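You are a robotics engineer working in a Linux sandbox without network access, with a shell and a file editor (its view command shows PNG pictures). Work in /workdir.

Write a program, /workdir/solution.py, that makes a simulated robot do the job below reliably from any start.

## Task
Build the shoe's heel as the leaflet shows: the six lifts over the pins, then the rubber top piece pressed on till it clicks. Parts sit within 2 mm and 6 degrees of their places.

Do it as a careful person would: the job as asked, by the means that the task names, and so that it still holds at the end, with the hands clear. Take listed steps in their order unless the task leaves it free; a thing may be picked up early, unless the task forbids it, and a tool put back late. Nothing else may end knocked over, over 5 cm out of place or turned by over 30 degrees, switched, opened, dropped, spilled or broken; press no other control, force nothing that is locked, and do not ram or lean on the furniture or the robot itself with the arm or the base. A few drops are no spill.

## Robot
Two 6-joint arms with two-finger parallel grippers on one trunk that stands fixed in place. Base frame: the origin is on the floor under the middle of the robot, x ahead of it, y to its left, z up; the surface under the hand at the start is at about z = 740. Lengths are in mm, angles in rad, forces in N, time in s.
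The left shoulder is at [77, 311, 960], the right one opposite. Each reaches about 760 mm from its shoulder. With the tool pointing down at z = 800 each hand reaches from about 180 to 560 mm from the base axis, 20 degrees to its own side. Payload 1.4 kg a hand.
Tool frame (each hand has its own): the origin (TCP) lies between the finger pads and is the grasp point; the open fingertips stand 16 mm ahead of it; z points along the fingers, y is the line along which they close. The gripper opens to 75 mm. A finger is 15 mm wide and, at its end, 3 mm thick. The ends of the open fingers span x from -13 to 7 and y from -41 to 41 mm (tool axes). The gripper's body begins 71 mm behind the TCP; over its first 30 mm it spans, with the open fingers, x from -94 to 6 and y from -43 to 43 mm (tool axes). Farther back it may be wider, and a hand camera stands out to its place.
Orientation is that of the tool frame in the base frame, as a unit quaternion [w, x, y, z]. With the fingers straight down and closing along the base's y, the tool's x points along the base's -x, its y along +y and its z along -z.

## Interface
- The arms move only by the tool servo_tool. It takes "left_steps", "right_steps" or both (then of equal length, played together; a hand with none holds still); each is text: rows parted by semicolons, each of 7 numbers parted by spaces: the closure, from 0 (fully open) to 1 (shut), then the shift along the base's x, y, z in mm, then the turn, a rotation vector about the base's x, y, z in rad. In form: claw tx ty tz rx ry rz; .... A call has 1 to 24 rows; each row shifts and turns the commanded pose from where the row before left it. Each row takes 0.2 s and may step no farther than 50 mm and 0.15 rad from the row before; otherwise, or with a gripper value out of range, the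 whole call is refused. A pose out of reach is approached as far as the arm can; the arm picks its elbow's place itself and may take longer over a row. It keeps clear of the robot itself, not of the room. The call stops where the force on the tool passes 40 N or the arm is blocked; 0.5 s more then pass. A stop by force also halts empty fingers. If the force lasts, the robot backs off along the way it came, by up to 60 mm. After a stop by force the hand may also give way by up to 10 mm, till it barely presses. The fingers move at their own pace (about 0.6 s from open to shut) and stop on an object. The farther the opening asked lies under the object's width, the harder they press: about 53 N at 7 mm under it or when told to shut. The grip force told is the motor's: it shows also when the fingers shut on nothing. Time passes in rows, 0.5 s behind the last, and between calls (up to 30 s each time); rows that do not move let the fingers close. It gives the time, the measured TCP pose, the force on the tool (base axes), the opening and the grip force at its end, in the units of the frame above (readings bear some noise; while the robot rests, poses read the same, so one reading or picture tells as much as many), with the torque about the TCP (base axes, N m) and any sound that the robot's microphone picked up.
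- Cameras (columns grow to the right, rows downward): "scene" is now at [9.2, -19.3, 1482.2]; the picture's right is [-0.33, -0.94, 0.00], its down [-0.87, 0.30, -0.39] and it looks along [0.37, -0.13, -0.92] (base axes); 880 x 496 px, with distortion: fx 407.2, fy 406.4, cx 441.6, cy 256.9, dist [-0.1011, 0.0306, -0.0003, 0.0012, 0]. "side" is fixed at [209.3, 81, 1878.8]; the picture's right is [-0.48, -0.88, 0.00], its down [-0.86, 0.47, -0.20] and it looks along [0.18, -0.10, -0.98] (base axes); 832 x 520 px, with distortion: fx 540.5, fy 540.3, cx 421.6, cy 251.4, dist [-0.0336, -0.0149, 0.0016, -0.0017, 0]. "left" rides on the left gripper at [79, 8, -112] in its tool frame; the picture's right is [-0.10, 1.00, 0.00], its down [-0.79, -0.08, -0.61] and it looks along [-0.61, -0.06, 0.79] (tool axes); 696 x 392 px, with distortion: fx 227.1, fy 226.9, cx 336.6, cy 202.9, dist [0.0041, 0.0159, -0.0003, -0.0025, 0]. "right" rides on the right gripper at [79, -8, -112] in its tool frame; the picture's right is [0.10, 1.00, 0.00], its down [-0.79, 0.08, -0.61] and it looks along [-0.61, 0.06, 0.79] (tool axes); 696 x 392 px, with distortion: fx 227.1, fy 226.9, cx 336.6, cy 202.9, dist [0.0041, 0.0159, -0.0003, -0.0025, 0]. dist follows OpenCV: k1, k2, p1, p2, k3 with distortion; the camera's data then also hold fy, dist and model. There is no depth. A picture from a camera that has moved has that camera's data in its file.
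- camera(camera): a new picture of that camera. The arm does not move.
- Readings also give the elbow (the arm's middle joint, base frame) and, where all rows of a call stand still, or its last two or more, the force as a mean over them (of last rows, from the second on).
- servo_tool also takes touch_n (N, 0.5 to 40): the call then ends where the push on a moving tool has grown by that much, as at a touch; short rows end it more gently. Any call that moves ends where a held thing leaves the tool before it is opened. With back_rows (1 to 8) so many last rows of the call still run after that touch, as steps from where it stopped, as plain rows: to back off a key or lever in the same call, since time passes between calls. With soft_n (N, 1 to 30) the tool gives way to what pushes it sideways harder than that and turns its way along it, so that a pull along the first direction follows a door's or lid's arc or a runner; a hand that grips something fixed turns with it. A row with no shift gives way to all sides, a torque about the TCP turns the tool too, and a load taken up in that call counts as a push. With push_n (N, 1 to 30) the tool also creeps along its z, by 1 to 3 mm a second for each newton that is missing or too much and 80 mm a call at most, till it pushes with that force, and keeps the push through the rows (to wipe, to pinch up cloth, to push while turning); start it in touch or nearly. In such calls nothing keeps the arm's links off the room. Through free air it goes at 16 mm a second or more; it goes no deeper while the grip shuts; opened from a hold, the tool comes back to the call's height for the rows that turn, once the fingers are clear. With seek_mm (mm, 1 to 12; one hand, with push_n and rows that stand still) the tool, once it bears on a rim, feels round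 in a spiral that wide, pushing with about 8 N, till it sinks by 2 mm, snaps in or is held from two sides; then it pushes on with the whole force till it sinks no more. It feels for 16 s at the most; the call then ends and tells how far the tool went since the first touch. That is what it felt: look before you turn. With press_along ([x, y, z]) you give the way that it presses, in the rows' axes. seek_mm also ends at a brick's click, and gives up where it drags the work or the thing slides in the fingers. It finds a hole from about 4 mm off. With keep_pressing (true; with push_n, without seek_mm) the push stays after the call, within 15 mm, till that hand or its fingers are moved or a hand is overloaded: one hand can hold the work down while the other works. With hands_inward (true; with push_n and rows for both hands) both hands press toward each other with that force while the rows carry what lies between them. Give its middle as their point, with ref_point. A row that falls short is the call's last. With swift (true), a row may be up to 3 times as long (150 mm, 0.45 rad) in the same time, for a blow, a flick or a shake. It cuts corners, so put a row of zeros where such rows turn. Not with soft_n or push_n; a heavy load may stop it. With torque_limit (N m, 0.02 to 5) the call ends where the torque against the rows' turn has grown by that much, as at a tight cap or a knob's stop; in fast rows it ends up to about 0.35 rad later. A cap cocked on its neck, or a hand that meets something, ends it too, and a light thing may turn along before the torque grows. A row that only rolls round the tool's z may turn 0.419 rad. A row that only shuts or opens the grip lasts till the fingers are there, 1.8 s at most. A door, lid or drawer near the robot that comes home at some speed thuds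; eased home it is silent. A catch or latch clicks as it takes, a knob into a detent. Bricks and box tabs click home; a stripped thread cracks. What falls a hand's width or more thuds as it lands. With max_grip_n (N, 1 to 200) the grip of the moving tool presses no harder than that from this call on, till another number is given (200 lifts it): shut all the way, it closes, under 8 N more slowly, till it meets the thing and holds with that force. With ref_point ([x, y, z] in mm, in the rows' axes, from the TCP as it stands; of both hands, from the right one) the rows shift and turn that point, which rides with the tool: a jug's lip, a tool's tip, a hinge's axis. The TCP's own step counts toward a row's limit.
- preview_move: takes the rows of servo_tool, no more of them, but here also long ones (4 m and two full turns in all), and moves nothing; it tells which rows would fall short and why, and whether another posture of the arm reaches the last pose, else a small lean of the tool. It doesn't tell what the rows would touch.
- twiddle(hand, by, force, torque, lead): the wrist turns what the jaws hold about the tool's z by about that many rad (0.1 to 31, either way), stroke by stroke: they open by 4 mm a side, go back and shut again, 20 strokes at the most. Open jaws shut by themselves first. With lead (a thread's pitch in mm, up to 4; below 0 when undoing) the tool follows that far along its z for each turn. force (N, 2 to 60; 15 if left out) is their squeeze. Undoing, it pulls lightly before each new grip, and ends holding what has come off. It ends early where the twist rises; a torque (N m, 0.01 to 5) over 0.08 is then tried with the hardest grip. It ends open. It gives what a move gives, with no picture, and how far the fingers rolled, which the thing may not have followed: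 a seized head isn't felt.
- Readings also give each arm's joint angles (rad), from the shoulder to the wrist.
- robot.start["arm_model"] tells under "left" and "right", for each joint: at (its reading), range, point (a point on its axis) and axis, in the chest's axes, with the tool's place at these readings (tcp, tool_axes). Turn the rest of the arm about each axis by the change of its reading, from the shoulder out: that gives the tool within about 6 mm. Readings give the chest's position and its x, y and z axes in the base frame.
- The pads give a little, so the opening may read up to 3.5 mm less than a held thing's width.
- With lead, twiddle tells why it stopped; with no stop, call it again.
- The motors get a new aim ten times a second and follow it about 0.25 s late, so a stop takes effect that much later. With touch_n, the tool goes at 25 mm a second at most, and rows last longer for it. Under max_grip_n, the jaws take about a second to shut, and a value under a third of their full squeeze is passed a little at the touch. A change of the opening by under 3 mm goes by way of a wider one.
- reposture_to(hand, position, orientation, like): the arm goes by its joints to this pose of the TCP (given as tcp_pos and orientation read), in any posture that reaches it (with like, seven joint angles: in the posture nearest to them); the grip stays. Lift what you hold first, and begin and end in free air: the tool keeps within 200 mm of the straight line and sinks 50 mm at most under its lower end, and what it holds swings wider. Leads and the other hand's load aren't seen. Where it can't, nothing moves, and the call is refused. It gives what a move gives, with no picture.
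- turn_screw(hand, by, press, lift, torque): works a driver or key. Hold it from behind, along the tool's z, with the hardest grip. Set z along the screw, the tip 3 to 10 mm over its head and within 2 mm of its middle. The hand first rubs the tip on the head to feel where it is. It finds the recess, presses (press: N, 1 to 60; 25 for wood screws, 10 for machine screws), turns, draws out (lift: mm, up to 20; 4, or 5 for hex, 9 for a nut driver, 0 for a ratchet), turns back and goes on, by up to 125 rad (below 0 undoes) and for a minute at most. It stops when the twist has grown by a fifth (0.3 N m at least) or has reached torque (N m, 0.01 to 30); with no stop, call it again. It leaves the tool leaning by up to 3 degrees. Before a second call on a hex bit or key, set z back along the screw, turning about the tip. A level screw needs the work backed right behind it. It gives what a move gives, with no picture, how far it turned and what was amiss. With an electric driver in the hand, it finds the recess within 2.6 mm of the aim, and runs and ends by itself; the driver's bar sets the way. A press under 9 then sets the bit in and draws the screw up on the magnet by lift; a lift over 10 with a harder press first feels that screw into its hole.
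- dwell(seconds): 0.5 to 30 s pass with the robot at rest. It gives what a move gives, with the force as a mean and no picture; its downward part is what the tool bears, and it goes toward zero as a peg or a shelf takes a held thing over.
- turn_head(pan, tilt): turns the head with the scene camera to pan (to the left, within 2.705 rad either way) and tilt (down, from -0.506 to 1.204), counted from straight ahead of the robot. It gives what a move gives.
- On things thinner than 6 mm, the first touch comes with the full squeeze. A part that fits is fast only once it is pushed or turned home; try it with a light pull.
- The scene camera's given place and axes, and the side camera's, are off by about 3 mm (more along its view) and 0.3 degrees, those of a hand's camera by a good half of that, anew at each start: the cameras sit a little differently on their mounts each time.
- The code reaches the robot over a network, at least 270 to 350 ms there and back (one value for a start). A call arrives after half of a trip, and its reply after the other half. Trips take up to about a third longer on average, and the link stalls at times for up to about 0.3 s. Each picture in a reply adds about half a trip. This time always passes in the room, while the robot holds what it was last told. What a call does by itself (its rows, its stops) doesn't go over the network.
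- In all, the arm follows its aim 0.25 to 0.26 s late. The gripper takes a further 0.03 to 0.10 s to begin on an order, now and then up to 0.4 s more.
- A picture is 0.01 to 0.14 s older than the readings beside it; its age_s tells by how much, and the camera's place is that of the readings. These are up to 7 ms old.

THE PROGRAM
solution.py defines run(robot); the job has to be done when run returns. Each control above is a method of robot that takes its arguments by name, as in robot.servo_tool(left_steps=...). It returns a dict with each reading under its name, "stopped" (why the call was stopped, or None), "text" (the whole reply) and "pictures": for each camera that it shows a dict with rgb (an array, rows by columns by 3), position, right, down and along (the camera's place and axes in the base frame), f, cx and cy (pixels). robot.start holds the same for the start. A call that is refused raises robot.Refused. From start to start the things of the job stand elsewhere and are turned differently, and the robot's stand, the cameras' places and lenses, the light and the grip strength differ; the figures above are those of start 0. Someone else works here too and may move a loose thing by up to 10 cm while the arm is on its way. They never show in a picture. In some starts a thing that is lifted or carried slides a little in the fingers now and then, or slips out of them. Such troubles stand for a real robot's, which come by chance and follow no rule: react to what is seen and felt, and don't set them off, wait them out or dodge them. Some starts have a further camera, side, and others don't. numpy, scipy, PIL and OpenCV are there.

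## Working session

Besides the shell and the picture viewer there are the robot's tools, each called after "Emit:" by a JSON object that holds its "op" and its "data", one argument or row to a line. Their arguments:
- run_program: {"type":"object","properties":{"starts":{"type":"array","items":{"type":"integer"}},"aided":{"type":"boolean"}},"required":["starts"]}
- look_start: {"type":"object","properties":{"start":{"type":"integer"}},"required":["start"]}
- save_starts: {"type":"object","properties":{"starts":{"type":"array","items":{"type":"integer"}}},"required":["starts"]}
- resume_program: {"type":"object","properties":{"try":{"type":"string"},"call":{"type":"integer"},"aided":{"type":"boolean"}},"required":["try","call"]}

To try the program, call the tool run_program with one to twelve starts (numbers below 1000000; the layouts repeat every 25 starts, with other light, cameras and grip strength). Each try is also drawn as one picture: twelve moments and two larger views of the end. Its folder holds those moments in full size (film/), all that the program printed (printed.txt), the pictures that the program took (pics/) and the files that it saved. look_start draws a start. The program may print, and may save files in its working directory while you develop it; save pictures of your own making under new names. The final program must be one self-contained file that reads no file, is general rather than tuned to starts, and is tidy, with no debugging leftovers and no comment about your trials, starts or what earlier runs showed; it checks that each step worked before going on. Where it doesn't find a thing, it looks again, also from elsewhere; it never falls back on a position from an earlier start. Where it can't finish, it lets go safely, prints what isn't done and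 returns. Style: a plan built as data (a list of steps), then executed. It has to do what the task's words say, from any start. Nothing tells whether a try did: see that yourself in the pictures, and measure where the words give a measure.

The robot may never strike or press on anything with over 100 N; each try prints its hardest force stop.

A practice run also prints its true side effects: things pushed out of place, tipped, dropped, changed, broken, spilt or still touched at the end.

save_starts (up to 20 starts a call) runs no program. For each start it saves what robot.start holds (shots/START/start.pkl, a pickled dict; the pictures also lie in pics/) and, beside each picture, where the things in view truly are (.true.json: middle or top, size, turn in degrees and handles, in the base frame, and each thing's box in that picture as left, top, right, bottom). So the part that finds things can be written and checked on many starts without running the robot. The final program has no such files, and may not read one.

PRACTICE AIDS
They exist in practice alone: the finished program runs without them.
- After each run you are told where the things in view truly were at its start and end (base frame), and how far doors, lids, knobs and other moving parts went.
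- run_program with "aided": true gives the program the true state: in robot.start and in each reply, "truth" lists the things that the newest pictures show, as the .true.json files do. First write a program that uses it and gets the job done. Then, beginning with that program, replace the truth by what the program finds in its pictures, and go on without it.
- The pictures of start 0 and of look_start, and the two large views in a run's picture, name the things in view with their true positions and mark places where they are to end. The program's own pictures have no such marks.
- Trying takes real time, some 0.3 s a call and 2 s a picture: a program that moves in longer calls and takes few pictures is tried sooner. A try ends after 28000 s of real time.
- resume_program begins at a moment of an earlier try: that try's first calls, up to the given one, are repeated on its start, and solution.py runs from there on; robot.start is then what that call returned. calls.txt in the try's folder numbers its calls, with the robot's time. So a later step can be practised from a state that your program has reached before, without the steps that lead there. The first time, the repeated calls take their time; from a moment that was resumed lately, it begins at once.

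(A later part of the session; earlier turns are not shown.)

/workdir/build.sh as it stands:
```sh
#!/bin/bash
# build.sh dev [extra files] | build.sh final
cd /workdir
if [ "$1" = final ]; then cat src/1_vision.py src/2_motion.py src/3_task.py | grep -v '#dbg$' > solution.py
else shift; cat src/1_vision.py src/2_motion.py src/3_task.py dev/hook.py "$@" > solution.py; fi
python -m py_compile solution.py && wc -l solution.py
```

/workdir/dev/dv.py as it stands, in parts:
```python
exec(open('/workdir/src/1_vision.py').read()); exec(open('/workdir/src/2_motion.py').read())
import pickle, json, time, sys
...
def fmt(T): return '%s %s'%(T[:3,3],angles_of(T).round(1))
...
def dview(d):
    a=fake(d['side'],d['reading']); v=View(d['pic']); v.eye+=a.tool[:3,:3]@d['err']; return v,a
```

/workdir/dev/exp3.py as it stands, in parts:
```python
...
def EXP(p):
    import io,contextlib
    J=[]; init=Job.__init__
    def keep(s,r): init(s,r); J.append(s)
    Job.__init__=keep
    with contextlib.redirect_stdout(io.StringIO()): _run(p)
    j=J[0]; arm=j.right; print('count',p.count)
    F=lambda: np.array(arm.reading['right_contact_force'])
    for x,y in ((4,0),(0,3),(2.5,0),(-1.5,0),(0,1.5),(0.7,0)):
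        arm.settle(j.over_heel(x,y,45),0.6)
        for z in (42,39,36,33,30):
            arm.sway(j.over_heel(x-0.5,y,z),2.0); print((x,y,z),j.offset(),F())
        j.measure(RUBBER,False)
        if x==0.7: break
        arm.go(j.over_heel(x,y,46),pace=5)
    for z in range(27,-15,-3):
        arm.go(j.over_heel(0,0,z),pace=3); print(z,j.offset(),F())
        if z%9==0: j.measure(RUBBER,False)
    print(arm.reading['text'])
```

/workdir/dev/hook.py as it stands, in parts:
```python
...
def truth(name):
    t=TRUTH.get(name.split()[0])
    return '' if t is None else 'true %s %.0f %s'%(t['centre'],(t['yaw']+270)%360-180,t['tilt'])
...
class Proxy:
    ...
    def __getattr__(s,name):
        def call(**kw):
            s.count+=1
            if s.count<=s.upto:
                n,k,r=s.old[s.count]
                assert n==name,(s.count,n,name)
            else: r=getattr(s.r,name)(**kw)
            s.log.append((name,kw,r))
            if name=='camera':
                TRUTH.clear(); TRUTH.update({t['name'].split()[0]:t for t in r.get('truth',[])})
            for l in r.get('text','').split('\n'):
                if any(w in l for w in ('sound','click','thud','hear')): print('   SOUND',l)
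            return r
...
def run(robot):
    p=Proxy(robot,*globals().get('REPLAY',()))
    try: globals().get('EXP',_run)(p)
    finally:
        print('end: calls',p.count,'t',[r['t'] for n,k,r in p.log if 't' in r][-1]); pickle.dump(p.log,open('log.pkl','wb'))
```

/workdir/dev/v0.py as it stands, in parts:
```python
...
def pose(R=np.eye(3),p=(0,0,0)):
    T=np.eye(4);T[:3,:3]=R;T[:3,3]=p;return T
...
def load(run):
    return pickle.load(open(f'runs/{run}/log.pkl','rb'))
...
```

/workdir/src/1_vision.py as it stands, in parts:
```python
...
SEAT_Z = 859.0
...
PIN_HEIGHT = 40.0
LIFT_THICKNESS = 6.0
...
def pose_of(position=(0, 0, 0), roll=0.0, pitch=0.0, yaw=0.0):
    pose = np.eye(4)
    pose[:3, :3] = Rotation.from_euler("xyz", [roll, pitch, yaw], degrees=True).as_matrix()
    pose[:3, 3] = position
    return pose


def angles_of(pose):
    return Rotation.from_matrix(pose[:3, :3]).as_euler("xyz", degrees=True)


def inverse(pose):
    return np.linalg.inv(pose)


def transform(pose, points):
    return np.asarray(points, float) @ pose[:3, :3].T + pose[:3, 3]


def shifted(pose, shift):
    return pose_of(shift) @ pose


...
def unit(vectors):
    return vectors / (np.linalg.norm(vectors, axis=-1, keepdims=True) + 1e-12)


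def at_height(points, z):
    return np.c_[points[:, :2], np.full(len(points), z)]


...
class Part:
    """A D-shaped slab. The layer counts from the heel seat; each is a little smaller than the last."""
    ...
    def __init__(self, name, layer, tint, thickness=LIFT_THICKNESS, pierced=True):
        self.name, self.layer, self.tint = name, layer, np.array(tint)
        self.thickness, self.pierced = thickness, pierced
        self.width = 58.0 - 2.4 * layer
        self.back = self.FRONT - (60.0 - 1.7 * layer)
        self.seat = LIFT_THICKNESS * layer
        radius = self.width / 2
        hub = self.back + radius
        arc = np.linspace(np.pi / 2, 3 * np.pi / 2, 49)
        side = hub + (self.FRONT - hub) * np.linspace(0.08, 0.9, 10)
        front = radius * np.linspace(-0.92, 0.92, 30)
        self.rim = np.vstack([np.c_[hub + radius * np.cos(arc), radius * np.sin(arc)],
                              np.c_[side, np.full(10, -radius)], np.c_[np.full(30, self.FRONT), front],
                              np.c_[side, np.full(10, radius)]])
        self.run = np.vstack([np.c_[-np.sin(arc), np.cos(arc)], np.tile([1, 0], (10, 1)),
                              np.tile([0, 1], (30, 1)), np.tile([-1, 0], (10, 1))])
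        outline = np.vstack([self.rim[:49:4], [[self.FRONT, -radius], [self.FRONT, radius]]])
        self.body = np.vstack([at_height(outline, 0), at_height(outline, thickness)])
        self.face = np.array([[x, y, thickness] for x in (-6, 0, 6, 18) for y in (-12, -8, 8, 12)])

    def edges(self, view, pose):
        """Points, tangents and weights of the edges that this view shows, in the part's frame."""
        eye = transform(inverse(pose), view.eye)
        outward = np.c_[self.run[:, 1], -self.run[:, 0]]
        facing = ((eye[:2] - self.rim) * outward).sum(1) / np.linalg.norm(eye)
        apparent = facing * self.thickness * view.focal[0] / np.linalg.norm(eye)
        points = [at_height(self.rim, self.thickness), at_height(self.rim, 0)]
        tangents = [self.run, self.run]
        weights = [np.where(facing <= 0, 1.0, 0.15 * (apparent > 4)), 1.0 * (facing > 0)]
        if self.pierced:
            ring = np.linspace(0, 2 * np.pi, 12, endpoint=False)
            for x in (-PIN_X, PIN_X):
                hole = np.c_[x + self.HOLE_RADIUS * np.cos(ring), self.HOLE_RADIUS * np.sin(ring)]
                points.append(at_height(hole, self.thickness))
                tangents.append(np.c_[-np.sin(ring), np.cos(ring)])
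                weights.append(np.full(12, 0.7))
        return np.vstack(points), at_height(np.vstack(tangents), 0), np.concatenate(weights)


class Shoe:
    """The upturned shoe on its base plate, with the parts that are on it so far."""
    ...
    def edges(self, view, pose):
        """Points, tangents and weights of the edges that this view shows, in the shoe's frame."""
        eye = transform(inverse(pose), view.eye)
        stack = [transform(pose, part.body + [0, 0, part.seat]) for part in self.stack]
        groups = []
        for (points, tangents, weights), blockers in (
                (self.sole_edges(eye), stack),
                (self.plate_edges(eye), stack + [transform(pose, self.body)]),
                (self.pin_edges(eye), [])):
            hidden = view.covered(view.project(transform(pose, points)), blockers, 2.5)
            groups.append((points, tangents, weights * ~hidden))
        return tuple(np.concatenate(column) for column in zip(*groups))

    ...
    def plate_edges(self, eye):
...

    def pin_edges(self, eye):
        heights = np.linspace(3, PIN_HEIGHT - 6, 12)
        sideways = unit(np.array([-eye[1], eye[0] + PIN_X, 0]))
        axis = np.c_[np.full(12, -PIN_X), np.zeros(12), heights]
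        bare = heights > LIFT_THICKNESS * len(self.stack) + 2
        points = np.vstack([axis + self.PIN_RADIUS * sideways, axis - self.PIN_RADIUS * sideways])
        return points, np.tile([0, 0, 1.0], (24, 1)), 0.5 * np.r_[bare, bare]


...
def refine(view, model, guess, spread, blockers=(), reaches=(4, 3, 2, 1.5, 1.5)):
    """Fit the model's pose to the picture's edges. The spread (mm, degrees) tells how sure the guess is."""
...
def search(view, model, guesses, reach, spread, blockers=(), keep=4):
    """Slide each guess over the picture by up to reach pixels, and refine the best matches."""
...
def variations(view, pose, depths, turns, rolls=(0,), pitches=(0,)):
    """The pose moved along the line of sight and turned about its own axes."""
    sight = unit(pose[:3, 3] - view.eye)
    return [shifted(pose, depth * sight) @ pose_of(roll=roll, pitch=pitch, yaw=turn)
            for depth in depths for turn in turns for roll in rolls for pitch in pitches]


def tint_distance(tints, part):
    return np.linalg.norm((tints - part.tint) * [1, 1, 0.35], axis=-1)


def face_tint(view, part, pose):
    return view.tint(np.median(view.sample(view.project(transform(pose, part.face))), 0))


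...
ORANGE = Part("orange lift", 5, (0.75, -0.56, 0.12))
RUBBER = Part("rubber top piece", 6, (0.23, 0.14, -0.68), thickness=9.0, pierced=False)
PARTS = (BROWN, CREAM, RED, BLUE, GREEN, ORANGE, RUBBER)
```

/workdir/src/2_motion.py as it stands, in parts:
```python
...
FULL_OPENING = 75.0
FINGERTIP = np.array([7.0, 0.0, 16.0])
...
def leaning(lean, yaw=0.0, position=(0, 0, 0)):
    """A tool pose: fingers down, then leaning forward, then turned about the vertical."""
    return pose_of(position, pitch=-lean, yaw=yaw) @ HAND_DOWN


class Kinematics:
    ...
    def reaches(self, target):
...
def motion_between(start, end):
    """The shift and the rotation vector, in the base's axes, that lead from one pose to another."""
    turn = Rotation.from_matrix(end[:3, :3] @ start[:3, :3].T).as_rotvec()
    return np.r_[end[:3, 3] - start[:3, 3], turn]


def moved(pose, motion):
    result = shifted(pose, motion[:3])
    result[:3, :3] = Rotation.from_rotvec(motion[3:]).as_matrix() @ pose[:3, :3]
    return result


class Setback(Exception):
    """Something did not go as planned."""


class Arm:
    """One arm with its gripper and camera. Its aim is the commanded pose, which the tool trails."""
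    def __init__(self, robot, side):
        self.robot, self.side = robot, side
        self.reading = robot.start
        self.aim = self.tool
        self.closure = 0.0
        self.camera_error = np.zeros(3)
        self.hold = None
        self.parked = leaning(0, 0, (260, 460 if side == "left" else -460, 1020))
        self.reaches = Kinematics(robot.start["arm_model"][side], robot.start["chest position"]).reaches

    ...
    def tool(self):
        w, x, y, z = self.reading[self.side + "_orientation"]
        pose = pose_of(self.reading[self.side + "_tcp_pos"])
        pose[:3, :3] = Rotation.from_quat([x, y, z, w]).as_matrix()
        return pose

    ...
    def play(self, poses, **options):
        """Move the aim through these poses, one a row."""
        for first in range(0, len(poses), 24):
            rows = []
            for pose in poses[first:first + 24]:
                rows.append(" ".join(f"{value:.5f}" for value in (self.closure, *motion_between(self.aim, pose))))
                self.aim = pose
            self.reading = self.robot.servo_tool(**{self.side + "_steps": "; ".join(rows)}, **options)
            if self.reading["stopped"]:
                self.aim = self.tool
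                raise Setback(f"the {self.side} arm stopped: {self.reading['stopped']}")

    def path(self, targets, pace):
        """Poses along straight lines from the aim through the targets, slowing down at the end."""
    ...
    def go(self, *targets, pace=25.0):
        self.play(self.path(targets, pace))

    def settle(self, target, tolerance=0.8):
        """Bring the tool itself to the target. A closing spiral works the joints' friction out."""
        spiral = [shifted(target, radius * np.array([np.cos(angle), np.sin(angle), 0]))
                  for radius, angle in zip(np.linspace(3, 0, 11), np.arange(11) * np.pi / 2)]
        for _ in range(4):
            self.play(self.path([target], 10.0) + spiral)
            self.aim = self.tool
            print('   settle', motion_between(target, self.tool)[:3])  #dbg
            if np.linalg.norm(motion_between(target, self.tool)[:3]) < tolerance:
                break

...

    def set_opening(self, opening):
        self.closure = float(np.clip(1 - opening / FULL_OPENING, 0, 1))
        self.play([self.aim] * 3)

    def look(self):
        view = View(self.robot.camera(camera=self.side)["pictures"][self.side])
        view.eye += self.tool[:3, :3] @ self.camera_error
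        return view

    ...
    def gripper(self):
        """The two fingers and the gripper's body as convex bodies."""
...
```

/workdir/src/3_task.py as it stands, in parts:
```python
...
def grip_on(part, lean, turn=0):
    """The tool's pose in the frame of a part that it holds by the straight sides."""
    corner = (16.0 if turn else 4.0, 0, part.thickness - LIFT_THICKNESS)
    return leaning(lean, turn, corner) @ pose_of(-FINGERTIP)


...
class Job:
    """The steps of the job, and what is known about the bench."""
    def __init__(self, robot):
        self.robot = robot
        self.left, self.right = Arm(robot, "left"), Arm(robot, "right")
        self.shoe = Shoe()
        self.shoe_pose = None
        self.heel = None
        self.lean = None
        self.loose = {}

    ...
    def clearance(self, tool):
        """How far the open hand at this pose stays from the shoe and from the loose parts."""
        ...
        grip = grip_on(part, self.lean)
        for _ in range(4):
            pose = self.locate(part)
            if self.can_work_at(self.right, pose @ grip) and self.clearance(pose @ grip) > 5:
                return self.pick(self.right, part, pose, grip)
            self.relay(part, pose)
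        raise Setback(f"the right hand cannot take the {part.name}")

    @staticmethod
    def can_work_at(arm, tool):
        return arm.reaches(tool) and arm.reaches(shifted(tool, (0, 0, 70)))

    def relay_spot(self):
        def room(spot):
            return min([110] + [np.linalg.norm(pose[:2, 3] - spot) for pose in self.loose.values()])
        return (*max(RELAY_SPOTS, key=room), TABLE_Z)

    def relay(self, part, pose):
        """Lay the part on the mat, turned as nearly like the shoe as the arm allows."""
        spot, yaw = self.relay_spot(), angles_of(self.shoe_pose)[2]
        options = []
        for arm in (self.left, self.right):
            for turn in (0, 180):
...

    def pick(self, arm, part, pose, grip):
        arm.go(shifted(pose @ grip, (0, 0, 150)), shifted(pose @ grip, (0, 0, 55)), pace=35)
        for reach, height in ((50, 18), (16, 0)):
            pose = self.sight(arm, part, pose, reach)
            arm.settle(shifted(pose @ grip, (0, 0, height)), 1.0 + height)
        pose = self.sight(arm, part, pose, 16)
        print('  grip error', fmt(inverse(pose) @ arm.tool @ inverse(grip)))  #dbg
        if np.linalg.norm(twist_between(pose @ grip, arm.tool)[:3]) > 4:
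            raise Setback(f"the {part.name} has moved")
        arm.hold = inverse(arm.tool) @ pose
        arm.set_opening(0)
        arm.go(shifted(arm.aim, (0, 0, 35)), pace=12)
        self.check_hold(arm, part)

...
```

View /workdir/tmp/a.png

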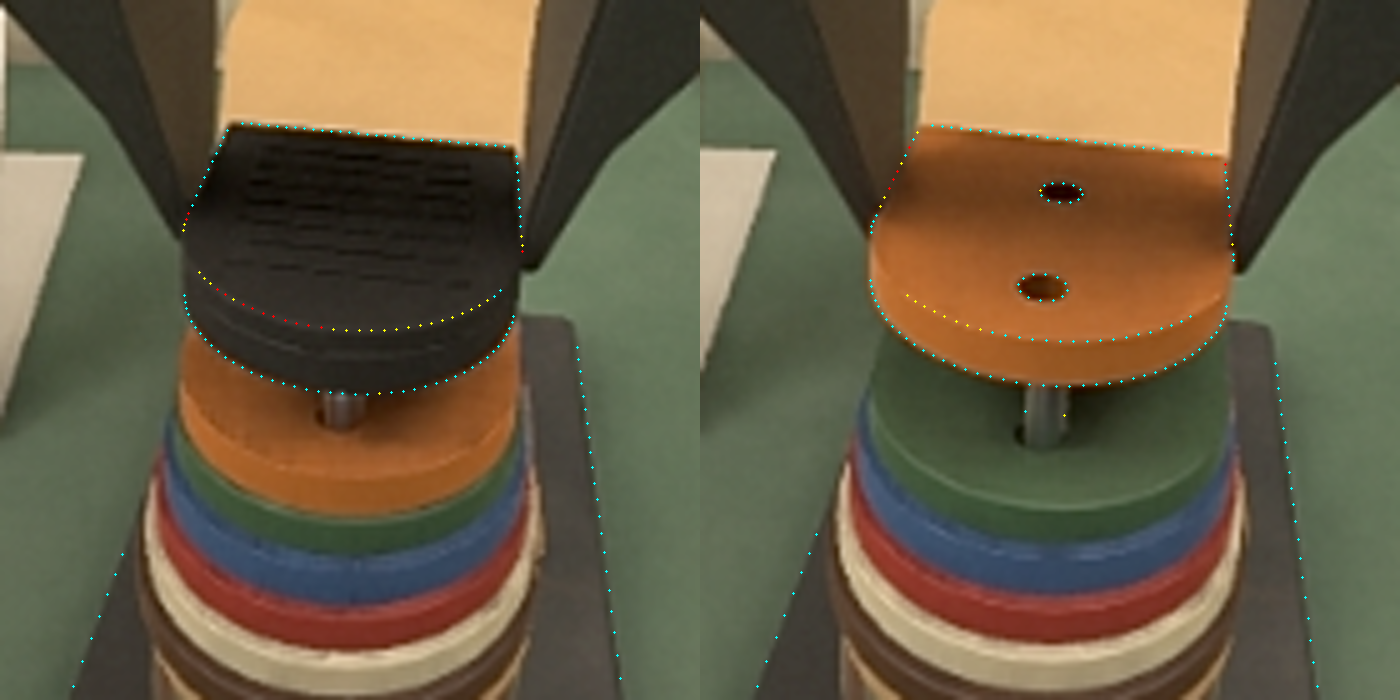

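```bash
cd /workdir && python - <<'E'
s=open('src/1_vision.py').read()
s=s.replace('''                (self.plate_edges(eye), stack + [transform(pose, self.body)]),
                (self.pin_edges(eye), [])):
''','''                (self.plate_edges(eye), stack + [transform(pose, self.body)]),
                (self.pin_edges(eye), []),
                *((self.layer_edges(eye, part), []) for part in self.stack)):
''')
s=s.replace('''    def pin_edges(self, eye):''','''    @staticmethod
    def layer_edges(eye, part):
        points = at_height(part.rim, part.seat)
        facing = (unit(eye - points)[:, :2] * part.outward).sum(1)
        return points, at_height(part.run, 0), 0.7 * (facing > 0.25)

    def pin_edges(self, eye):''')
s=s.replace('''        outline = np.vstack([self.rim[:49:4]''','''        self.outward = np.c_[self.run[:, 1], -self.run[:, 0]]
        outline = np.vstack([self.rim[:49:4]''')
s=s.replace('''        outward = np.c_[self.run[:, 1], -self.run[:, 0]]
        facing = ((eye[:2] - self.rim) * outward)''','''        facing = ((eye[:2] - self.rim) * self.outward)''')
open('src/1_vision.py','w').write(s)
E
cat > dev/t2.py <<'E'
exec(open('dev/dv.py').read())
D=pickle.load(open('tmp/ex_010_start0.pkl','rb')); l=[]
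for d in [d for d in D if d['kind']=='measure']:
    v,a=dview(d); part=PARTS[d['layer']]; shoe=Shoe(); shoe.stack=list(PARTS[:d['n']]); P=a.tool@d['hold']; B=a.gripper()+[transform(P,part.body)]
    S0=pose_of((487.6,-41.3,864),0,0,-8.9)
    f=search(v,shoe,variations(v,S0,(-12,0,12),(-4,0,4),(-4,0,4),(-4,0,4)),40,(20,20,20,5,5,6),B)
    S1=pose_of((483,-35,862.3),3.8,.8,-8.2)
    g=refine(v,shoe,S1,(20,20,20,5,5,6),B)
    alt=[refine(v,shoe,S1@pose_of(t),(20,20,20,5,5,6),B) for t in ((9,0,0),(-9,0,0),(0,0,6),(0,0,-6),(4,0,0),(-4,0,0))]
    print(d['layer'],fmt(f.pose),'%.2f'%f.support,'|',fmt(g.pose),'%.2f'%g.support,'alt %.2f'%max([0]+[h.support for h in alt if np.linalg.norm(h.pose[:3,3]-g.pose[:3,3])>1]),'old',d['heel'][:3,3])
for th in (9,8.5,8,7.5,7):
    part=Part('r',6,(0,0,0),th,False); out=[]
    for d in [d for d in D if d['layer']==6 and d['kind']!='measure']:
        v,a=dview(d); P=d['pose'] if d['kind']=='sight' else a.tool@d['hold']
        f=refine(v,part,P,(20,20,20,6,6,6),a.gripper() if d['kind']=='sight' else []); out.append([f.support,*(inverse(P)@f.pose)[:3,3],angles_of(inverse(P)@f.pose)[1]])
    print(th,np.mean(out,0),np.array(out)[-2:].ravel())
E
python dev/t2.py
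```

```text
0 [483.02 -33.66 861.92] [ 3.8  1.2 -8.4] 0.89 | [483.   -33.66 861.94] [ 3.8  1.2 -8.4] 0.89 alt 0.81 old [483.02 -33.66 861.92]
0 [483.43 -35.05 862.65] [ 3.8  0.7 -8.2] 0.89 | [483.43 -35.05 862.65] [ 3.8  0.6 -8.2] 0.89 alt 0.72 old [483.43 -35.05 862.65]
0 [482.99 -35.3  862.6 ] [ 3.8  0.7 -8. ] 0.88 | [483.  -35.3 862.6] [ 3.8  0.6 -8.1] 0.88 alt 0.71 old [483.  -35.3 862.6]
0 [482.52 -36.69 862.24] [ 3.8  0.6 -8. ] 0.88 | [482.53 -36.69 862.23] [ 3.8  0.6 -8. ] 0.87 alt 0.78 old [482.53 -36.69 862.24]
1 [483.77 -33.39 862.71] [ 3.7  0.8 -8.2] 0.80 | [483.79 -33.39 862.69] [ 3.7  0.8 -8.2] 0.80 alt 0.73 old [483.42 -33.53 862.59]
1 [483.61 -34.68 862.46] [ 3.7  0.8 -8.2] 0.81 | [483.58 -34.67 862.5 ] [ 3.7  0.8 -8.2] 0.81 alt 0.70 old [483.36 -34.73 862.36]
1 [483.07 -34.75 863.01] [ 3.7  1.  -8.1] 0.83 | [483.09 -34.75 862.99] [ 3.7  1.  -8.1] 0.83 alt 0.70 old [482.92 -34.93 862.79]
1 [482.66 -36.07 862.39] [ 3.8  0.8 -8. ] 0.79 | [482.67 -36.07 862.38] [ 3.8  0.8 -8. ] 0.79 alt 0.66 old [482.66 -36.09 862.13]
2 [483.44 -33.65 862.38] [ 3.7  1.2 -8.3] 0.79 | [483.43 -33.65 862.39] [ 3.7  1.2 -8.3] 0.79 alt 0.72 old [483.16 -33.82 862.01]
2 [483.54 -34.62 862.76] [ 3.7  1.3 -8.2] 0.80 | [483.56 -34.62 862.73] [ 3.7  1.3 -8.2] 0.80 alt 0.68 old [483.54 -34.72 862.07]
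2 [483.02 -34.76 862.92] [ 3.7  1.3 -8.2] 0.78 | [483.04 -34.76 862.9 ] [ 3.7  1.3 -8.2] 0.78 alt 0.68 old [482.85 -34.92 862.46]
2 [482.82 -36.61 862.63] [ 3.7  1.4 -8.2] 0.74 | [482.86 -36.62 862.61] [ 3.7  1.4 -8.2] 0.74 alt 0.68 old [482.93 -36.78 861.92]
3 [484.09 -33.46 862.63] [ 3.6  0.8 -8.3] 0.84 | [484.1  -33.46 862.62] [ 3.6  0.8 -8.3] 0.84 alt 0.73 old [486.35 -33.41 862.48]
3 [483.84 -34.81 862.7 ] [ 3.7  0.9 -8.1] 0.79 | [483.85 -34.81 862.7 ] [ 3.7  0.8 -8.1] 0.79 alt 0.71 old [483.48 -34.97 862.38]
3 [483.15 -34.44 862.82] [ 3.7  1.1 -8.1] 0.77 | [483.16 -34.44 862.82] [ 3.7  1.1 -8.1] 0.77 alt 0.74 old [482.64 -34.63 862.73]
3 [491.18 -36.34 862.93] [ 3.5  1.4 -8.2] 0.69 | [483.63 -35.67 862.56] [ 3.7  1.1 -8.2] 0.77 alt 0.69 old [482.98 -35.87 862.52]
4 [483.97 -33.44 862.56] [ 3.7  1.  -8.3] 0.82 | [483.97 -33.44 862.56] [ 3.7  1.  -8.3] 0.82 alt 0.76 old [492.68 -33.87 862.57]
4 [483.74 -34.28 862.55] [ 3.7  1.  -8.2] 0.82 | [483.75 -34.28 862.55] [ 3.7  1.  -8.2] 0.82 alt 0.74 old [492.29 -35.05 862.36]
4 [484.1  -33.78 862.31] [ 3.7  1.1 -8.3] 0.83 | [484.1  -33.78 862.31] [ 3.7  1.1 -8.3] 0.83 alt 0.78 old [492.34 -34.37 862.2 ]
4 [483.55 -34.13 862.95] [ 3.7  1.  -8.2] 0.80 | [483.55 -34.13 862.95] [ 3.7  1.  -8.2] 0.80 alt 0.76 old [492.02 -34.99 862.95]
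4 [484.16 -33.69 862.28] [ 3.7  1.  -8.3] 0.81 | [484.16 -33.69 862.28] [ 3.7  1.  -8.3] 0.81 alt 0.76 old [486.12 -33.86 862.22]
4 [484.4 -35.  862.7] [ 3.7  1.  -8.3] 0.81 | [484.41 -35.   862.7 ] [ 3.7  1.  -8.3] 0.81 alt 0.76 old [483.62 -35.27 862.75]
4 [483.42 -34.5  862.94] [ 3.7  0.9 -8.1] 0.80 | [483.42 -34.5  862.94] [ 3.7  1.  -8.1] 0.80 alt 0.77 old [482.75 -34.8  862.87]
4 [483.77 -35.51 862.33] [ 3.7  1.  -8.2] 0.78 | [483.77 -35.51 862.33] [ 3.7  1.  -8.2] 0.78 alt 0.84 old [483.09 -35.72 862.24]
5 [483.48 -33.42 862.62] [ 3.7  1.5 -8.3] 0.82 | [483.47 -33.42 862.6 ] [ 3.7  1.5 -8.3] 0.82 alt 0.72 old [485.88 -33.79 862.25]
5 [483.63 -34.85 862.86] [ 3.7  1.4 -8.4] 0.79 | [483.63 -34.85 862.86] [ 3.7  1.4 -8.4] 0.79 alt 0.74 old [483.3  -35.09 862.53]
5 [482.98 -34.3  862.63] [ 3.7  1.3 -8.2] 0.80 | [482.98 -34.31 862.64] [ 3.7  1.3 -8.2] 0.80 alt 0.74 old [482.54 -34.6  862.32]
5 [483.53 -34.87 862.19] [ 3.6  1.4 -8.2] 0.77 | [483.53 -34.87 862.19] [ 3.6  1.4 -8.2] 0.77 alt 0.71 old [483.   -35.25 861.93]
6 [484.1  -33.33 861.97] [ 3.7  0.8 -8.4] 0.76 | [484.08 -33.33 861.97] [ 3.7  0.8 -8.4] 0.76 alt 0.72 old [483.06 -33.54 862.26]
6 [484.03 -34.38 862.37] [ 3.7  0.9 -8.3] 0.75 | [484.02 -34.38 862.38] [ 3.7  0.9 -8.3] 0.75 alt 0.71 old [483.14 -34.61 862.59]
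9 [ 0.88 -0.01  0.    0.01  0.01] [ 0.83 -0.01 -0.    0.01  0.    0.83 -0.06 -0.    0.04  0.03]
8.5 [ 0.91 -0.27 -0.    0.45 -0.5 ] [ 0.86 -0.24 -0.02  0.37 -0.58  0.85 -0.43 -0.03  0.51 -0.46]
8 [ 0.89 -0.6  -0.02  0.97 -0.92] [ 0.84 -0.74 -0.07  0.95 -0.94  0.83 -0.83 -0.07  1.02 -0.88]
7.5 [ 0.88 -0.75 -0.02  1.31 -1.52] [ 0.82 -0.94 -0.09  1.29 -1.53  0.82 -1.04 -0.08  1.37 -1.46]
7 [ 0.88 -0.85 -0.02  1.6  -2.18] [ 0.83 -1.01 -0.1   1.52 -2.2   0.82 -1.16 -0.09  1.65 -2.11]
```

```bash
cd /workdir && python - <<'E'
s=open('src/1_vision.py').read()
s=s.replace('''                (self.pin_edges(eye), []),
                *((self.layer_edges(eye, part), []) for part in self.stack)):
''','''                (self.pin_edges(eye), [])):
''')
a=s.index('    @staticmethod\n    def layer_edges'); b=s.index('    def pin_edges')
s=s[:a]+s[b:]
open('src/1_vision.py','w').write(s)
E
cat > dev/exp4.py <<'E'
def EXP(p):
    arm=Arm(p,'right'); rng=np.random.default_rng(0); arm.go(arm.parked)
    def ring(T,r,n,tilt=0): return [shifted(T,a*np.array([np.cos(b),np.sin(b),tilt*np.cos(b)])) for a,b in zip(np.linspace(r,0,n),np.arange(n)*np.pi/2)]
    def line(T,r,n,d,hold=1): return [shifted(T,a*(-1)**k*np.array(d)) for k,a in enumerate(np.linspace(r,0,n)) for _ in range(hold)]
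    V={'r3':lambda T:ring(T,3,11),'r4.5':lambda T:ring(T,4.5,13),'r6':lambda T:ring(T,6,17),'r4tilt':lambda T:ring(T,4,13,0.7),
       'lineY':lambda T:line(T,5,7,(0,1,0),2),'lineX':lambda T:line(T,5,7,(1,0,0),2),'line1':lambda T:line(T,7,13,(1,0,0.3))}
    for T in (leaning(28,-8,(485,-40,935)),leaning(28,-8,(520,-340,830))):
        arm.go(shifted(T,(-40,0,60)),T)
        for name,f in V.items():
            E=[]
            for d in ((0,0,15),(10,10,8),(-10,8,-5),(8,-12,0),(-10,-10,5),(0,0,-10)):
                arm.play(arm.path([shifted(T,d)],20)+[shifted(T,d)]+arm.path([T],10)+f(T)); E.append(motion_between(T,arm.tool)[:3])
            print(name,np.mean(E,0),np.std(E,0))
E
./build.sh dev dev/exp4.py
```

```text
910 solution.py
```

Emit:
{"op": "run_program", "data": {
  "starts": [1,2]
}}

```text
start 1: the program ran to its end; ended at 391 s after 87 calls; force stops 0; side effects: none; picture: runs/012_start1/film.png
truly, at the start (base frame, mm): upturned shoe middle [575.0, -44.0, 820.0], turned -105.0 degrees; brown heel lift middle [539.0, -359.0, 761.0], turned -85.0 degrees; cream heel lift middle [466.0, 280.0, 761.0], turned -115.0 degrees; red heel lift middle [454.0, -261.0, 761.0], turned -78.0 degrees; blue heel lift middle [537.0, 169.0, 761.0], turned -108.0 degrees; green heel lift middle [449.0, 190.0, 761.0], turned -93.0 degrees; orange heel lift middle [548.0, -268.0, 761.0], turned -102.0 degrees; rubber top piece middle [560.0, 259.0, 762.0], turned -103.0 degrees; heel lift board middle [495.0, -310.0, 749.0], turned -93.0 degrees; cream tray middle [383.0, 735.0, 757.0], turned -90.0 degrees; heel lift board middle [500.0, 225.0, 749.0], turned -103.0 degrees
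truly, at the end (base frame, mm): upturned shoe middle [575.0, -44.0, 820.0], turned -105.0 degrees; brown heel lift middle [539.0, -359.0, 761.0], turned -85.0 degrees; cream heel lift middle [466.0, 280.0, 761.0], turned -115.0 degrees; red heel lift middle [454.0, -261.0, 761.0], turned -78.0 degrees; blue heel lift middle [537.0, 169.0, 761.0], turned -108.0 degrees; green heel lift middle [449.0, 190.0, 761.0], turned -93.0 degrees; orange heel lift middle [548.0, -268.0, 761.0], turned -102.0 degrees; rubber top piece middle [560.0, 259.0, 762.0], turned -103.0 degrees; heel lift board middle [495.0, -310.0, 749.0], turned -93.0 degrees; wooden sole middle [884.0, -450.0, 754.0], turned -90.0 degrees; cream tray middle [383.0, 735.0, 757.0], turned -90.0 degrees; heel lift board middle [500.0, 225.0, 749.0], turned -103.0 degrees
r3 [-0.85 -0.03 -0.1 ] [0.1  0.19 0.4 ]
r4.5 [-1.03 -0.28 -0.3 ] [0.33 0.3  0.81]
r6 [-0.8  -0.12  0.32] [0.28 0.29 0.56]
r4tilt [-0.98  0.02  0.07] [0.33 0.35 0.83]
lineY [-0.55 -0.3   0.8 ] [0.41 0.58 0.62]
lineX [-0.85 -0.3   0.27] [0.23 0.24 0.42]
line1 [-1.65 -0.27  0.82] [0.66 0.26 0.27]
r3 [-2.8  -0.03  0.83] [0.32 0.25 0.6 ]
r4.5 [-2.72 -0.38  1.12] [0.42 0.13 0.73]
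r6 [-3.17 -0.2   0.73] [0.43 0.24 0.68]
r4tilt [-2.67 -0.2   1.33] [0.26 0.22 0.72]
lineY [-2.75  0.07  1.15] [0.7  0.33 1.83]
lineX [-2.7  -0.33  0.92] [0.19 0.29 0.19]
line1 [-3.4  -0.4   1.65] [0.35 0.16 0.58]
end: calls 87 t 390.9

start 2: the program ran to its end; ended at 395 s after 87 calls; force stops 0; side effects: none; picture: runs/012_start2/film.png
truly, at the start (base frame, mm): upturned shoe middle [574.0, -13.0, 820.0], turned -91.0 degrees; brown heel lift middle [518.0, -376.0, 761.0], turned -96.0 degrees; cream heel lift middle [450.0, 258.0, 761.0], turned -88.0 degrees; red heel lift middle [453.0, -264.0, 761.0], turned -89.0 degrees; blue heel lift middle [563.0, 191.0, 761.0], turned -81.0 degrees; green heel lift middle [474.0, 170.0, 761.0], turned -66.0 degrees; orange heel lift middle [545.0, -288.0, 761.0], turned -113.0 degrees; rubber top piece middle [544.0, 281.0, 762.0], turned -76.0 degrees; heel lift board middle [505.0, 224.0, 749.0], turned -76.0 degrees; heel lift board middle [485.0, -320.0, 749.0], turned -104.0 degrees
truly, at the end (base frame, mm): upturned shoe middle [574.0, -13.0, 820.0], turned -91.0 degrees; brown heel lift middle [518.0, -376.0, 761.0], turned -96.0 degrees; cream heel lift middle [450.0, 258.0, 761.0], turned -88.0 degrees; red heel lift middle [453.0, -264.0, 761.0], turned -89.0 degrees; blue heel lift middle [563.0, 191.0, 761.0], turned -81.0 degrees; green heel lift middle [474.0, 170.0, 761.0], turned -66.0 degrees; orange heel lift middle [545.0, -288.0, 761.0], turned -113.0 degrees; rubber top piece middle [544.0, 281.0, 762.0], turned -76.0 degrees; heel lift board middle [485.0, -320.0, 749.0], turned -104.0 degrees; heel lift board middle [505.0, 224.0, 749.0], turned -76.0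 degrees; wooden sole middle [884.0, -450.0, 754.0], turned -90.0 degrees
r3 [-0.78 -0.72 -0.15] [0.24 0.36 1.03]
r4.5 [-1.05 -0.48 -0.33] [0.28 0.25 0.75]
r6 [-0.58 -1.05 -0.43] [0.33 0.26 0.52]
r4tilt [-0.62 -1.03 -0.75] [0.32 0.39 0.65]
lineY [-0.53 -0.77 -0.07] [0.4  0.46 0.99]
lineX [-0.47 -0.65 -0.23] [0.36 0.35 0.87]
line1 [-1.55 -1.17  0.23] [0.43 0.56 0.89]
r3 [-2.68 -0.9   0.47] [0.42 0.29 0.8 ]
r4.5 [-2.35 -0.72  0.3 ] [0.76 0.27 0.86]
r6 [-2.68 -0.8   0.25] [0.29 0.29 0.41]
r4tilt [-2.7  -0.83  0.35] [0.41 0.24 0.71]
lineY [-2.6  -1.12  0.48] [0.4  0.24 2.07]
lineX [-1.92 -1.2   0.8 ] [0.56 0.31 0.7 ]
line1 [-3.38 -1.08  1.03] [0.63 0.3  0.55]
end: calls 87 t 395.2
```

```bash
cd /workdir; ls -la --time-style=full-iso runs/012*/printed.txt runs/013*/printed.txt
```

```text
-rw-r--r-- 1 agent agent 612 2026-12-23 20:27:35.953468694 +0000 runs/012_start1/printed.txt
-rw-r--r-- 1 agent agent 612 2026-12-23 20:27:26.081931593 +0000 runs/012_start2/printed.txtls: cannot access 'runs/013*/printed.txt': No such file or directory
```

```bash
cd /workdir && python - <<'E'
import json,glob,collections
S=collections.defaultdict(set)
for f in glob.glob('shots/*/pics/*.true.json'):
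    d=json.load(open(f)); d=d if isinstance(d,list) else d['things']
    for t in d: S[t['name']].add((tuple(t['size']),tuple(t.get('foot_top_z',()))))
for k,v in S.items(): print(k,v)
E
python - <<'E'
s=open('/workdir/src/2_motion.py').read()
a=s.index('    def settle('); b=s.index('    def set_opening(')
s=s[:a]+'''    def settle(self, target, tries=4):
        """Bring the tool itself to the target. A closing spiral works the joints' friction out."""
        for _ in range(tries):
            self.play(self.path([target], 10.0) + circling([target] * 11, np.linspace(3.5, 0, 11)))
            miss = motion_between(target, self.tool)
            self.aim = moved(self.aim, 0.8 * miss)
            print('   settle', miss[:3])  #dbg
            if np.linalg.norm(miss[:3] * [1, 1, 0.7]) < 1.0:
                break

    def sway(self, target, radius):
        """Move the aim to a target close by, going once round it."""
        self.play(circling([target] * 5, [radius] * 4 + [0]))

    def lower(self, depth):
        """Sink until something bears the tool, by this depth at the most. Tells whether anything does."""
        lag = self.tool[2, 3] - self.aim[2, 3]
        for _ in range(int(depth / 4)):
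            self.play([shifted(self.aim, (0, 0, -2)), shifted(self.aim, (0, 0, -4))])
            if self.tool[2, 3] - self.aim[2, 3] > lag + 5:
                return True
        return False

'''+s[b:]
s=s.replace('''class Setback(Exception):''','''def circling(poses, radii):
    """The poses, each shifted sideways by its radius, a quarter turn further round than the last."""
    return [shifted(pose, radius * np.array([np.cos(index * np.pi / 2), np.sin(index * np.pi / 2), 0]))
            for index, (pose, radius) in enumerate(zip(poses, radii))]


class Setback(Exception):''')
s=s.replace('''            if self.reading["stopped"]:''','''            self.sounds += " " + (self.reading.get("heard") or "")
            if self.reading["stopped"]:''')
s=s.replace('''        self.hold = None
''','''        self.hold = None
        self.sounds = ""
''')
s=s.replace('''        self.play(self.path(targets, pace))
''','''        """Move through free air."""
        self.play(self.path(targets, pace))
        if np.linalg.norm(motion_between(self.aim, self.tool)[:3]) > 8:
            print('   OFF AIM', motion_between(self.aim, self.tool))  #dbg
            self.aim = self.tool
''')
open('/workdir/src/2_motion.py','w').write(s)
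s=open('/workdir/src/1_vision.py').read()
s=s.replace("thickness=9.0","thickness=8.5")
open('/workdir/src/1_vision.py','w').write(s)

s=open('/workdir/src/3_task.py').read()
a=s.index('    def pick(')
s=s[:a]+'''    def travel(self, arm, target, pace=35.0):
        """Go to the target by the lowest way that keeps clear of the shoe."""
        def raised(pose, level):
            return shifted(pose, (0, 0, max(0, level - pose[2, 3])))

        routes = [[target]]
        for level in SEAT_Z + np.array([0, 40, 80]):
            over_start, over_target = raised(arm.aim, level), raised(target, level)
            routes += [route for route in ([over_start, target], [over_target, target], [over_start, over_target, target])
                       if all(map(arm.reaches, route[:-1]))]
        enough = min(22, self.clearance(arm.aim), self.clearance(target)) - 2
        arm.go(*max(routes, key=lambda route: min(enough, *map(self.clearance, arm.path(route, 15.0)))), pace=pace)

    def pick(self, arm, part, pose, grip):
        self.travel(arm, shifted(pose @ grip, (0, 0, 50)))
        pose = self.sight(arm, part, pose, wide=True)
        arm.go(shifted(pose @ grip, (0, 0, 14)), pace=10)
        pose = self.sight(arm, part, pose, wide=False)
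        arm.settle(pose @ grip)
        arm.hold = inverse(arm.tool) @ pose
        arm.set_opening(0)
        arm.go(shifted(arm.aim, (0, 0, 35)), pace=12)
        self.check_grip(arm, part)

    def sight(self, arm, part, expected, wide):
        """The pose of a loose part as this hand's camera sees it."""
        view = arm.look()
        guesses = variations(view, expected, (-24, -12, 0, 12, 24) if wide else (-6, 0, 6), (-8, 0, 8))
        fit = search(view, part, guesses, 50 if wide else 16, (20, 20, 20, 4, 4, 10), arm.gripper())
        mismatch = tint_distance(face_tint(view, part, fit.pose), part)
        print('  sight', arm.side, fmt(fit.pose), '%.2f tint %.2f' % (fit.support, mismatch), truth(part.name))  #dbg
        if fit.support < 0.4 or mismatch > 0.5:
            raise Setback(f"the {part.name} is not where it was seen")
        return fit.pose

    @staticmethod
    def check_grip(arm, part):
        if abs(arm.opening + 1.5 - part.width) > 3.5:
            raise Setback(f"the {part.name} is not held by its sides")

    def put_down(self, arm, place):
        tool = place @ inverse(arm.hold)
        self.travel(arm, shifted(tool, (0, 0, 50)), pace=25)
        arm.go(shifted(tool, (0, 0, 14)), pace=12)
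        touched = arm.lower(40)
        print('  put down', touched, fmt(arm.tool @ arm.hold))  #dbg
        self.let_go(arm, 50)
        self.travel(arm, arm.parked)

    @staticmethod
    def let_go(arm, rise):
        arm.play(arm.path([shifted(arm.aim, (0, 0, arm.tool[2, 3] - arm.aim[2, 3] - 2))], 10.0))
        arm.hold = None
        arm.set_opening(FULL_OPENING)
        arm.go(shifted(arm.aim, (0, 0, rise)), pace=12)

    # Working at the heel. Places are measured from the pins' tips, in level axes along the shoe.

    @property
    def tips(self):
        return pose_of(transform(self.heel, (0, 0, PIN_HEIGHT)), yaw=angles_of(self.heel)[2])

    def over_pins(self, x, y, z):
        """The right tool's pose that holds its part at this place, lying like the heel seat."""
        pose = self.heel.copy()
        pose[:3, 3] = transform(self.tips, (x, y, z))
        return pose @ inverse(self.right.hold)

    def offset(self):
        """The place of the part in the right hand."""
        return (inverse(self.tips) @ self.right.tool @ self.right.hold)[:3, 3]

    def find_heel(self, view, blockers, wide):
        if wide:
            guesses = variations(view, self.heel, (-12, 0, 12), (-4, 0, 4), (-4, 0, 4), (-4, 0, 4))
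            fit = search(view, self.shoe, guesses, 40, (20, 20, 20, 5, 5, 6), blockers, keep=8)
        else:
            fit = refine(view, self.shoe, self.heel, (3, 3, 3, 2, 2, 2), blockers)
        print('  heel', fmt(fit.pose), '%.2f' % fit.support)  #dbg
        if fit.support < 0.5:
            raise Setback("the heel is not where it was seen")
        self.heel = fit.pose

    def measure(self, part, wide=False):
        """Measure, in one picture, how the part sits in the right hand and where the heel is."""
        arm = self.right
        self.check_grip(arm, part)
        view = arm.look()
        expected = arm.tool @ arm.hold
        guesses = variations(view, expected, (-5, 0, 5), (0,), pitches=(-8, 0, 8))
        fit = search(view, part, guesses, 16, (5, 5, 5, 4, 6, 4))
        print('  hold %.1f' % arm.opening, fmt(inverse(expected) @ fit.pose), '%.2f' % fit.support, 'tip', transform(inverse(fit.pose) @ arm.tool, FINGERTIP))  #dbg
        if fit.support < 0.4:
            raise Setback(f"the {part.name} is not seen in the fingers")
        arm.hold = inverse(arm.tool) @ fit.pose
        self.find_heel(view, arm.gripper() + [transform(fit.pose, part.body)], wide)
        print('  rel', self.offset(), angles_of(inverse(self.heel) @ fit.pose).round(1), truth(part.name))  #dbg

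    def carry(self, part):
        """Bring the part over the pins from behind the heel."""
        height = 18 if self.heel_seen else 35
        self.travel(self.right, self.over_pins(-75, 0, height), pace=25)
        self.right.go(self.over_pins(0, 0, height), pace=20)
        self.measure(part, wide=not self.heel_seen)
        self.heel_seen = True

    def thread(self, part):
        """Set the part on the pins' tips and slide it to and fro until they enter its holes."""
        for lanes in ((0, 0), (1, -1, 0)):
            self.right.settle(self.over_pins(0, 0, 6), tries=1)
            self.measure(part)
            if self.feel_for_holes(part, lanes):
                return
            self.right.go(shifted(self.right.tool, (0, 0, 8)), pace=5)
        raise Setback(f"the {part.name} does not go onto the pins")

    def feel_for_holes(self, part, lanes):
        arm = self.right
        x, y, way = part.bias, 0.0, 1
        arm.settle(self.over_pins(x, y, 4), tries=3)
        print('   start', self.offset())  #dbg
        arm.play(circling([self.over_pins(x - 0.5, y, z) for z in np.linspace(3, -9, 17)], [2.0] * 8 + [3.0] * 8 + [0]))
        level = 0.0
        for lane in lanes:
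            for _ in range(16):
                at = self.offset()
                print('   feel', np.array([x, y]), at, np.array(arm.reading['right_contact_force']))  #dbg
                if at[2] < -min(5.0, 0.6 * part.depth) or abs(x - at[0]) > 9:
                    return True
                if way * (at[0] - part.bias) > 3.5:
                    break
                if at[2] > level - 1.5:
                    x += 1.2 * way
                    y += 0.5 * (lane - at[1])
                level = at[2]
                arm.sway(self.over_pins(x, y, level - 7), 3.5)
            way = -way
        return False

    def seat(self, lift):
        """Guide the lift down the pins and let go of it."""
        arm = self.right
        self.measure(lift)  #dbg
        x, y, z = self.offset()
        arm.play(arm.path([self.over_pins(x, y, min(z - 2, 3 - lift.depth))], 3.0))
        for _ in range(4):
            arm.sway(shifted(arm.aim, (0, 0, -5)), 2.5)
            print('  seat', self.offset(), -lift.depth, np.array(arm.reading['right_contact_force']))  #dbg
            if self.offset()[2] < 1.5 - lift.depth:
                break
        if self.offset()[2] > max(-5.0, 4 - lift.depth):
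            raise Setback(f"the {lift.name} sticks on the pins")
        self.let_go(arm, 30)

    def press(self, top):
        """Push the top piece down until it clicks."""
        arm = self.right
        self.measure(top)  #dbg
        x, y, z = self.offset()
        for depth in range(10, 75, 6):
            if "snap" in arm.sounds or "click" in arm.sounds:
                return self.let_go(arm, 30)
            arm.play(arm.path([self.over_pins(x, y, z - depth)], 4.0))
            print('  press', depth, self.offset(), np.array(arm.reading['right_contact_force']))  #dbg
        raise Setback(f"the {top.name} does not click")

    def check(self, part):
        """See that the part lies in its place on the heel."""
        arm = self.right
        view = arm.look()
        self.shoe.stack.append(part)
        self.find_heel(view, arm.gripper(), False)
        place = self.heel @ pose_of((0, 0, part.seat))
        fit = search(view, part, [place], 12, (1, 1, 10, 3, 3, 2), arm.gripper())
        print('  SEATED', fmt(inverse(place) @ fit.pose), '%.2f' % fit.support, 'tint %.2f' % tint_distance(face_tint(view, part, fit.pose), part), truth(part.name))  #dbg
        arm.go(self.tips @ pose_of((-40, 0, 40)) @ grip_on(part, self.lean))
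        self.travel(arm, arm.parked)

    def recover(self):
        for arm in (self.right, self.left):
            if np.linalg.norm(arm.aim[:3, 3] - arm.parked[:3, 3]) < 20:
                continue
            arm.go(shifted(arm.aim, (0, 0, 45)), pace=12)
            arm.look()  #dbg
            if arm.hold is not None and arm.opening > 30:
                self.put_down(arm, pose_of(self.relay_spot()))
            else:
                arm.hold = None
                arm.set_opening(FULL_OPENING)
                self.travel(arm, arm.parked)


Step = namedtuple("Step", "action part")


def make_plan():
    plan = [Step(Job.prepare, None), Step(Job.find_shoe, None)]
    for part in PARTS:
        fix = Job.seat if part.pierced else Job.press
        plan += [Step(action, part) for action in (Job.fetch, Job.carry, Job.thread, fix, Job.check)]
    return plan


def run(robot):
    job, plan = Job(robot), make_plan()
    index, setbacks = 0, 0
    while index < len(plan):
        action, part = plan[index]
        print('==', action.__name__, part and part.name, 'call', robot.count)  #dbg
        try:
            action(job, *[part] * (part is not None))
            index += 1
        except Setback as setback:
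            print('SETBACK', robot.count, setback)
            setbacks += 1
            if setbacks > 5:
                return
            job.recover()
            index = [step.part for step in plan].index(part)
'''
s=s.replace("        self.heel = None\n","        self.heel = None\n        self.heel_seen = False\n")
s=s.replace("corner = (16.0 if turn else 4.0, 0, part.thickness - LIFT_THICKNESS)","corner = (16.0 if turn else 5.0, 0, part.thickness - LIFT_THICKNESS)")
s=s.replace("arm.reaches(shifted(tool, (0, 0, 70)))","arm.reaches(shifted(tool, (0, 0, 55)))")
open('/workdir/src/3_task.py','w').write(s)
s=open('/workdir/src/1_vision.py').read()
s=s.replace("        self.seat = LIFT_THICKNESS * layer\n","        self.seat = LIFT_THICKNESS * layer\n        self.depth = PIN_HEIGHT - self.seat\n        self.bias = 0.5 if pierced else 1.7\n")
open('/workdir/src/1_vision.py','w').write(s)
s=open('/workdir/dev/hook.py').read()
s=s.replace("TRUTH.update({t['name'].split()[0]:t for t in r.get('truth',[])})","TRUTH.update({t['name'].split()[0]:t for t in r.get('truth',[]) if 'tray' not in t['name']})")
s=s.replace("print('end: calls'","print('.'*1500); print('end: calls'")
open('/workdir/dev/hook.py','w').write(s)
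E
sed -i "s/print('.'\*1500); //" dev/hook.py
python - <<'E'
s=open('/workdir/dev/hook.py').read()
s=s.replace("""    try: globals().get('EXP',_run)(p)
    finally:
""","""    import io,contextlib
    buf=io.StringIO()
    try:
        with contextlib.redirect_stdout(buf): globals().get('EXP',_run)(p)
    finally:
        open('out.txt','w').write(buf.getvalue())
        print('\\n'.join(l[:150] for l in buf.getvalue().split('\\n') if l.startswith(('SETBACK','NOT','   SOUND','   OFF'))))
""")
open('/workdir/dev/hook.py','w').write(s)
E
./build.sh dev
```

```text
upturned shoe {((130.0, 260.0, 159.0), (740.0, 899.0))}
brown heel lift {((58.0, 60.0, 6.0), (758.0, 764.0))}
cream heel lift {((56.0, 58.0, 6.0), (758.0, 764.0))}
red heel lift {((53.0, 56.0, 6.0), (758.0, 764.0))}
blue heel lift {((51.0, 55.0, 6.0), (758.0, 764.0))}
green heel lift {((48.0, 53.0, 6.0), (758.0, 764.0))}
orange heel lift {((46.0, 51.0, 6.0), (758.0, 764.0))}
rubber top piece {((44.0, 50.0, 9.0), (758.0, 767.0))}
cream tray {((260.0, 380.0, 35.0), (740.0, 775.0))}
heel lift board {((180.0, 180.0, 18.0), (740.0, 758.0))}
965 solution.py
```

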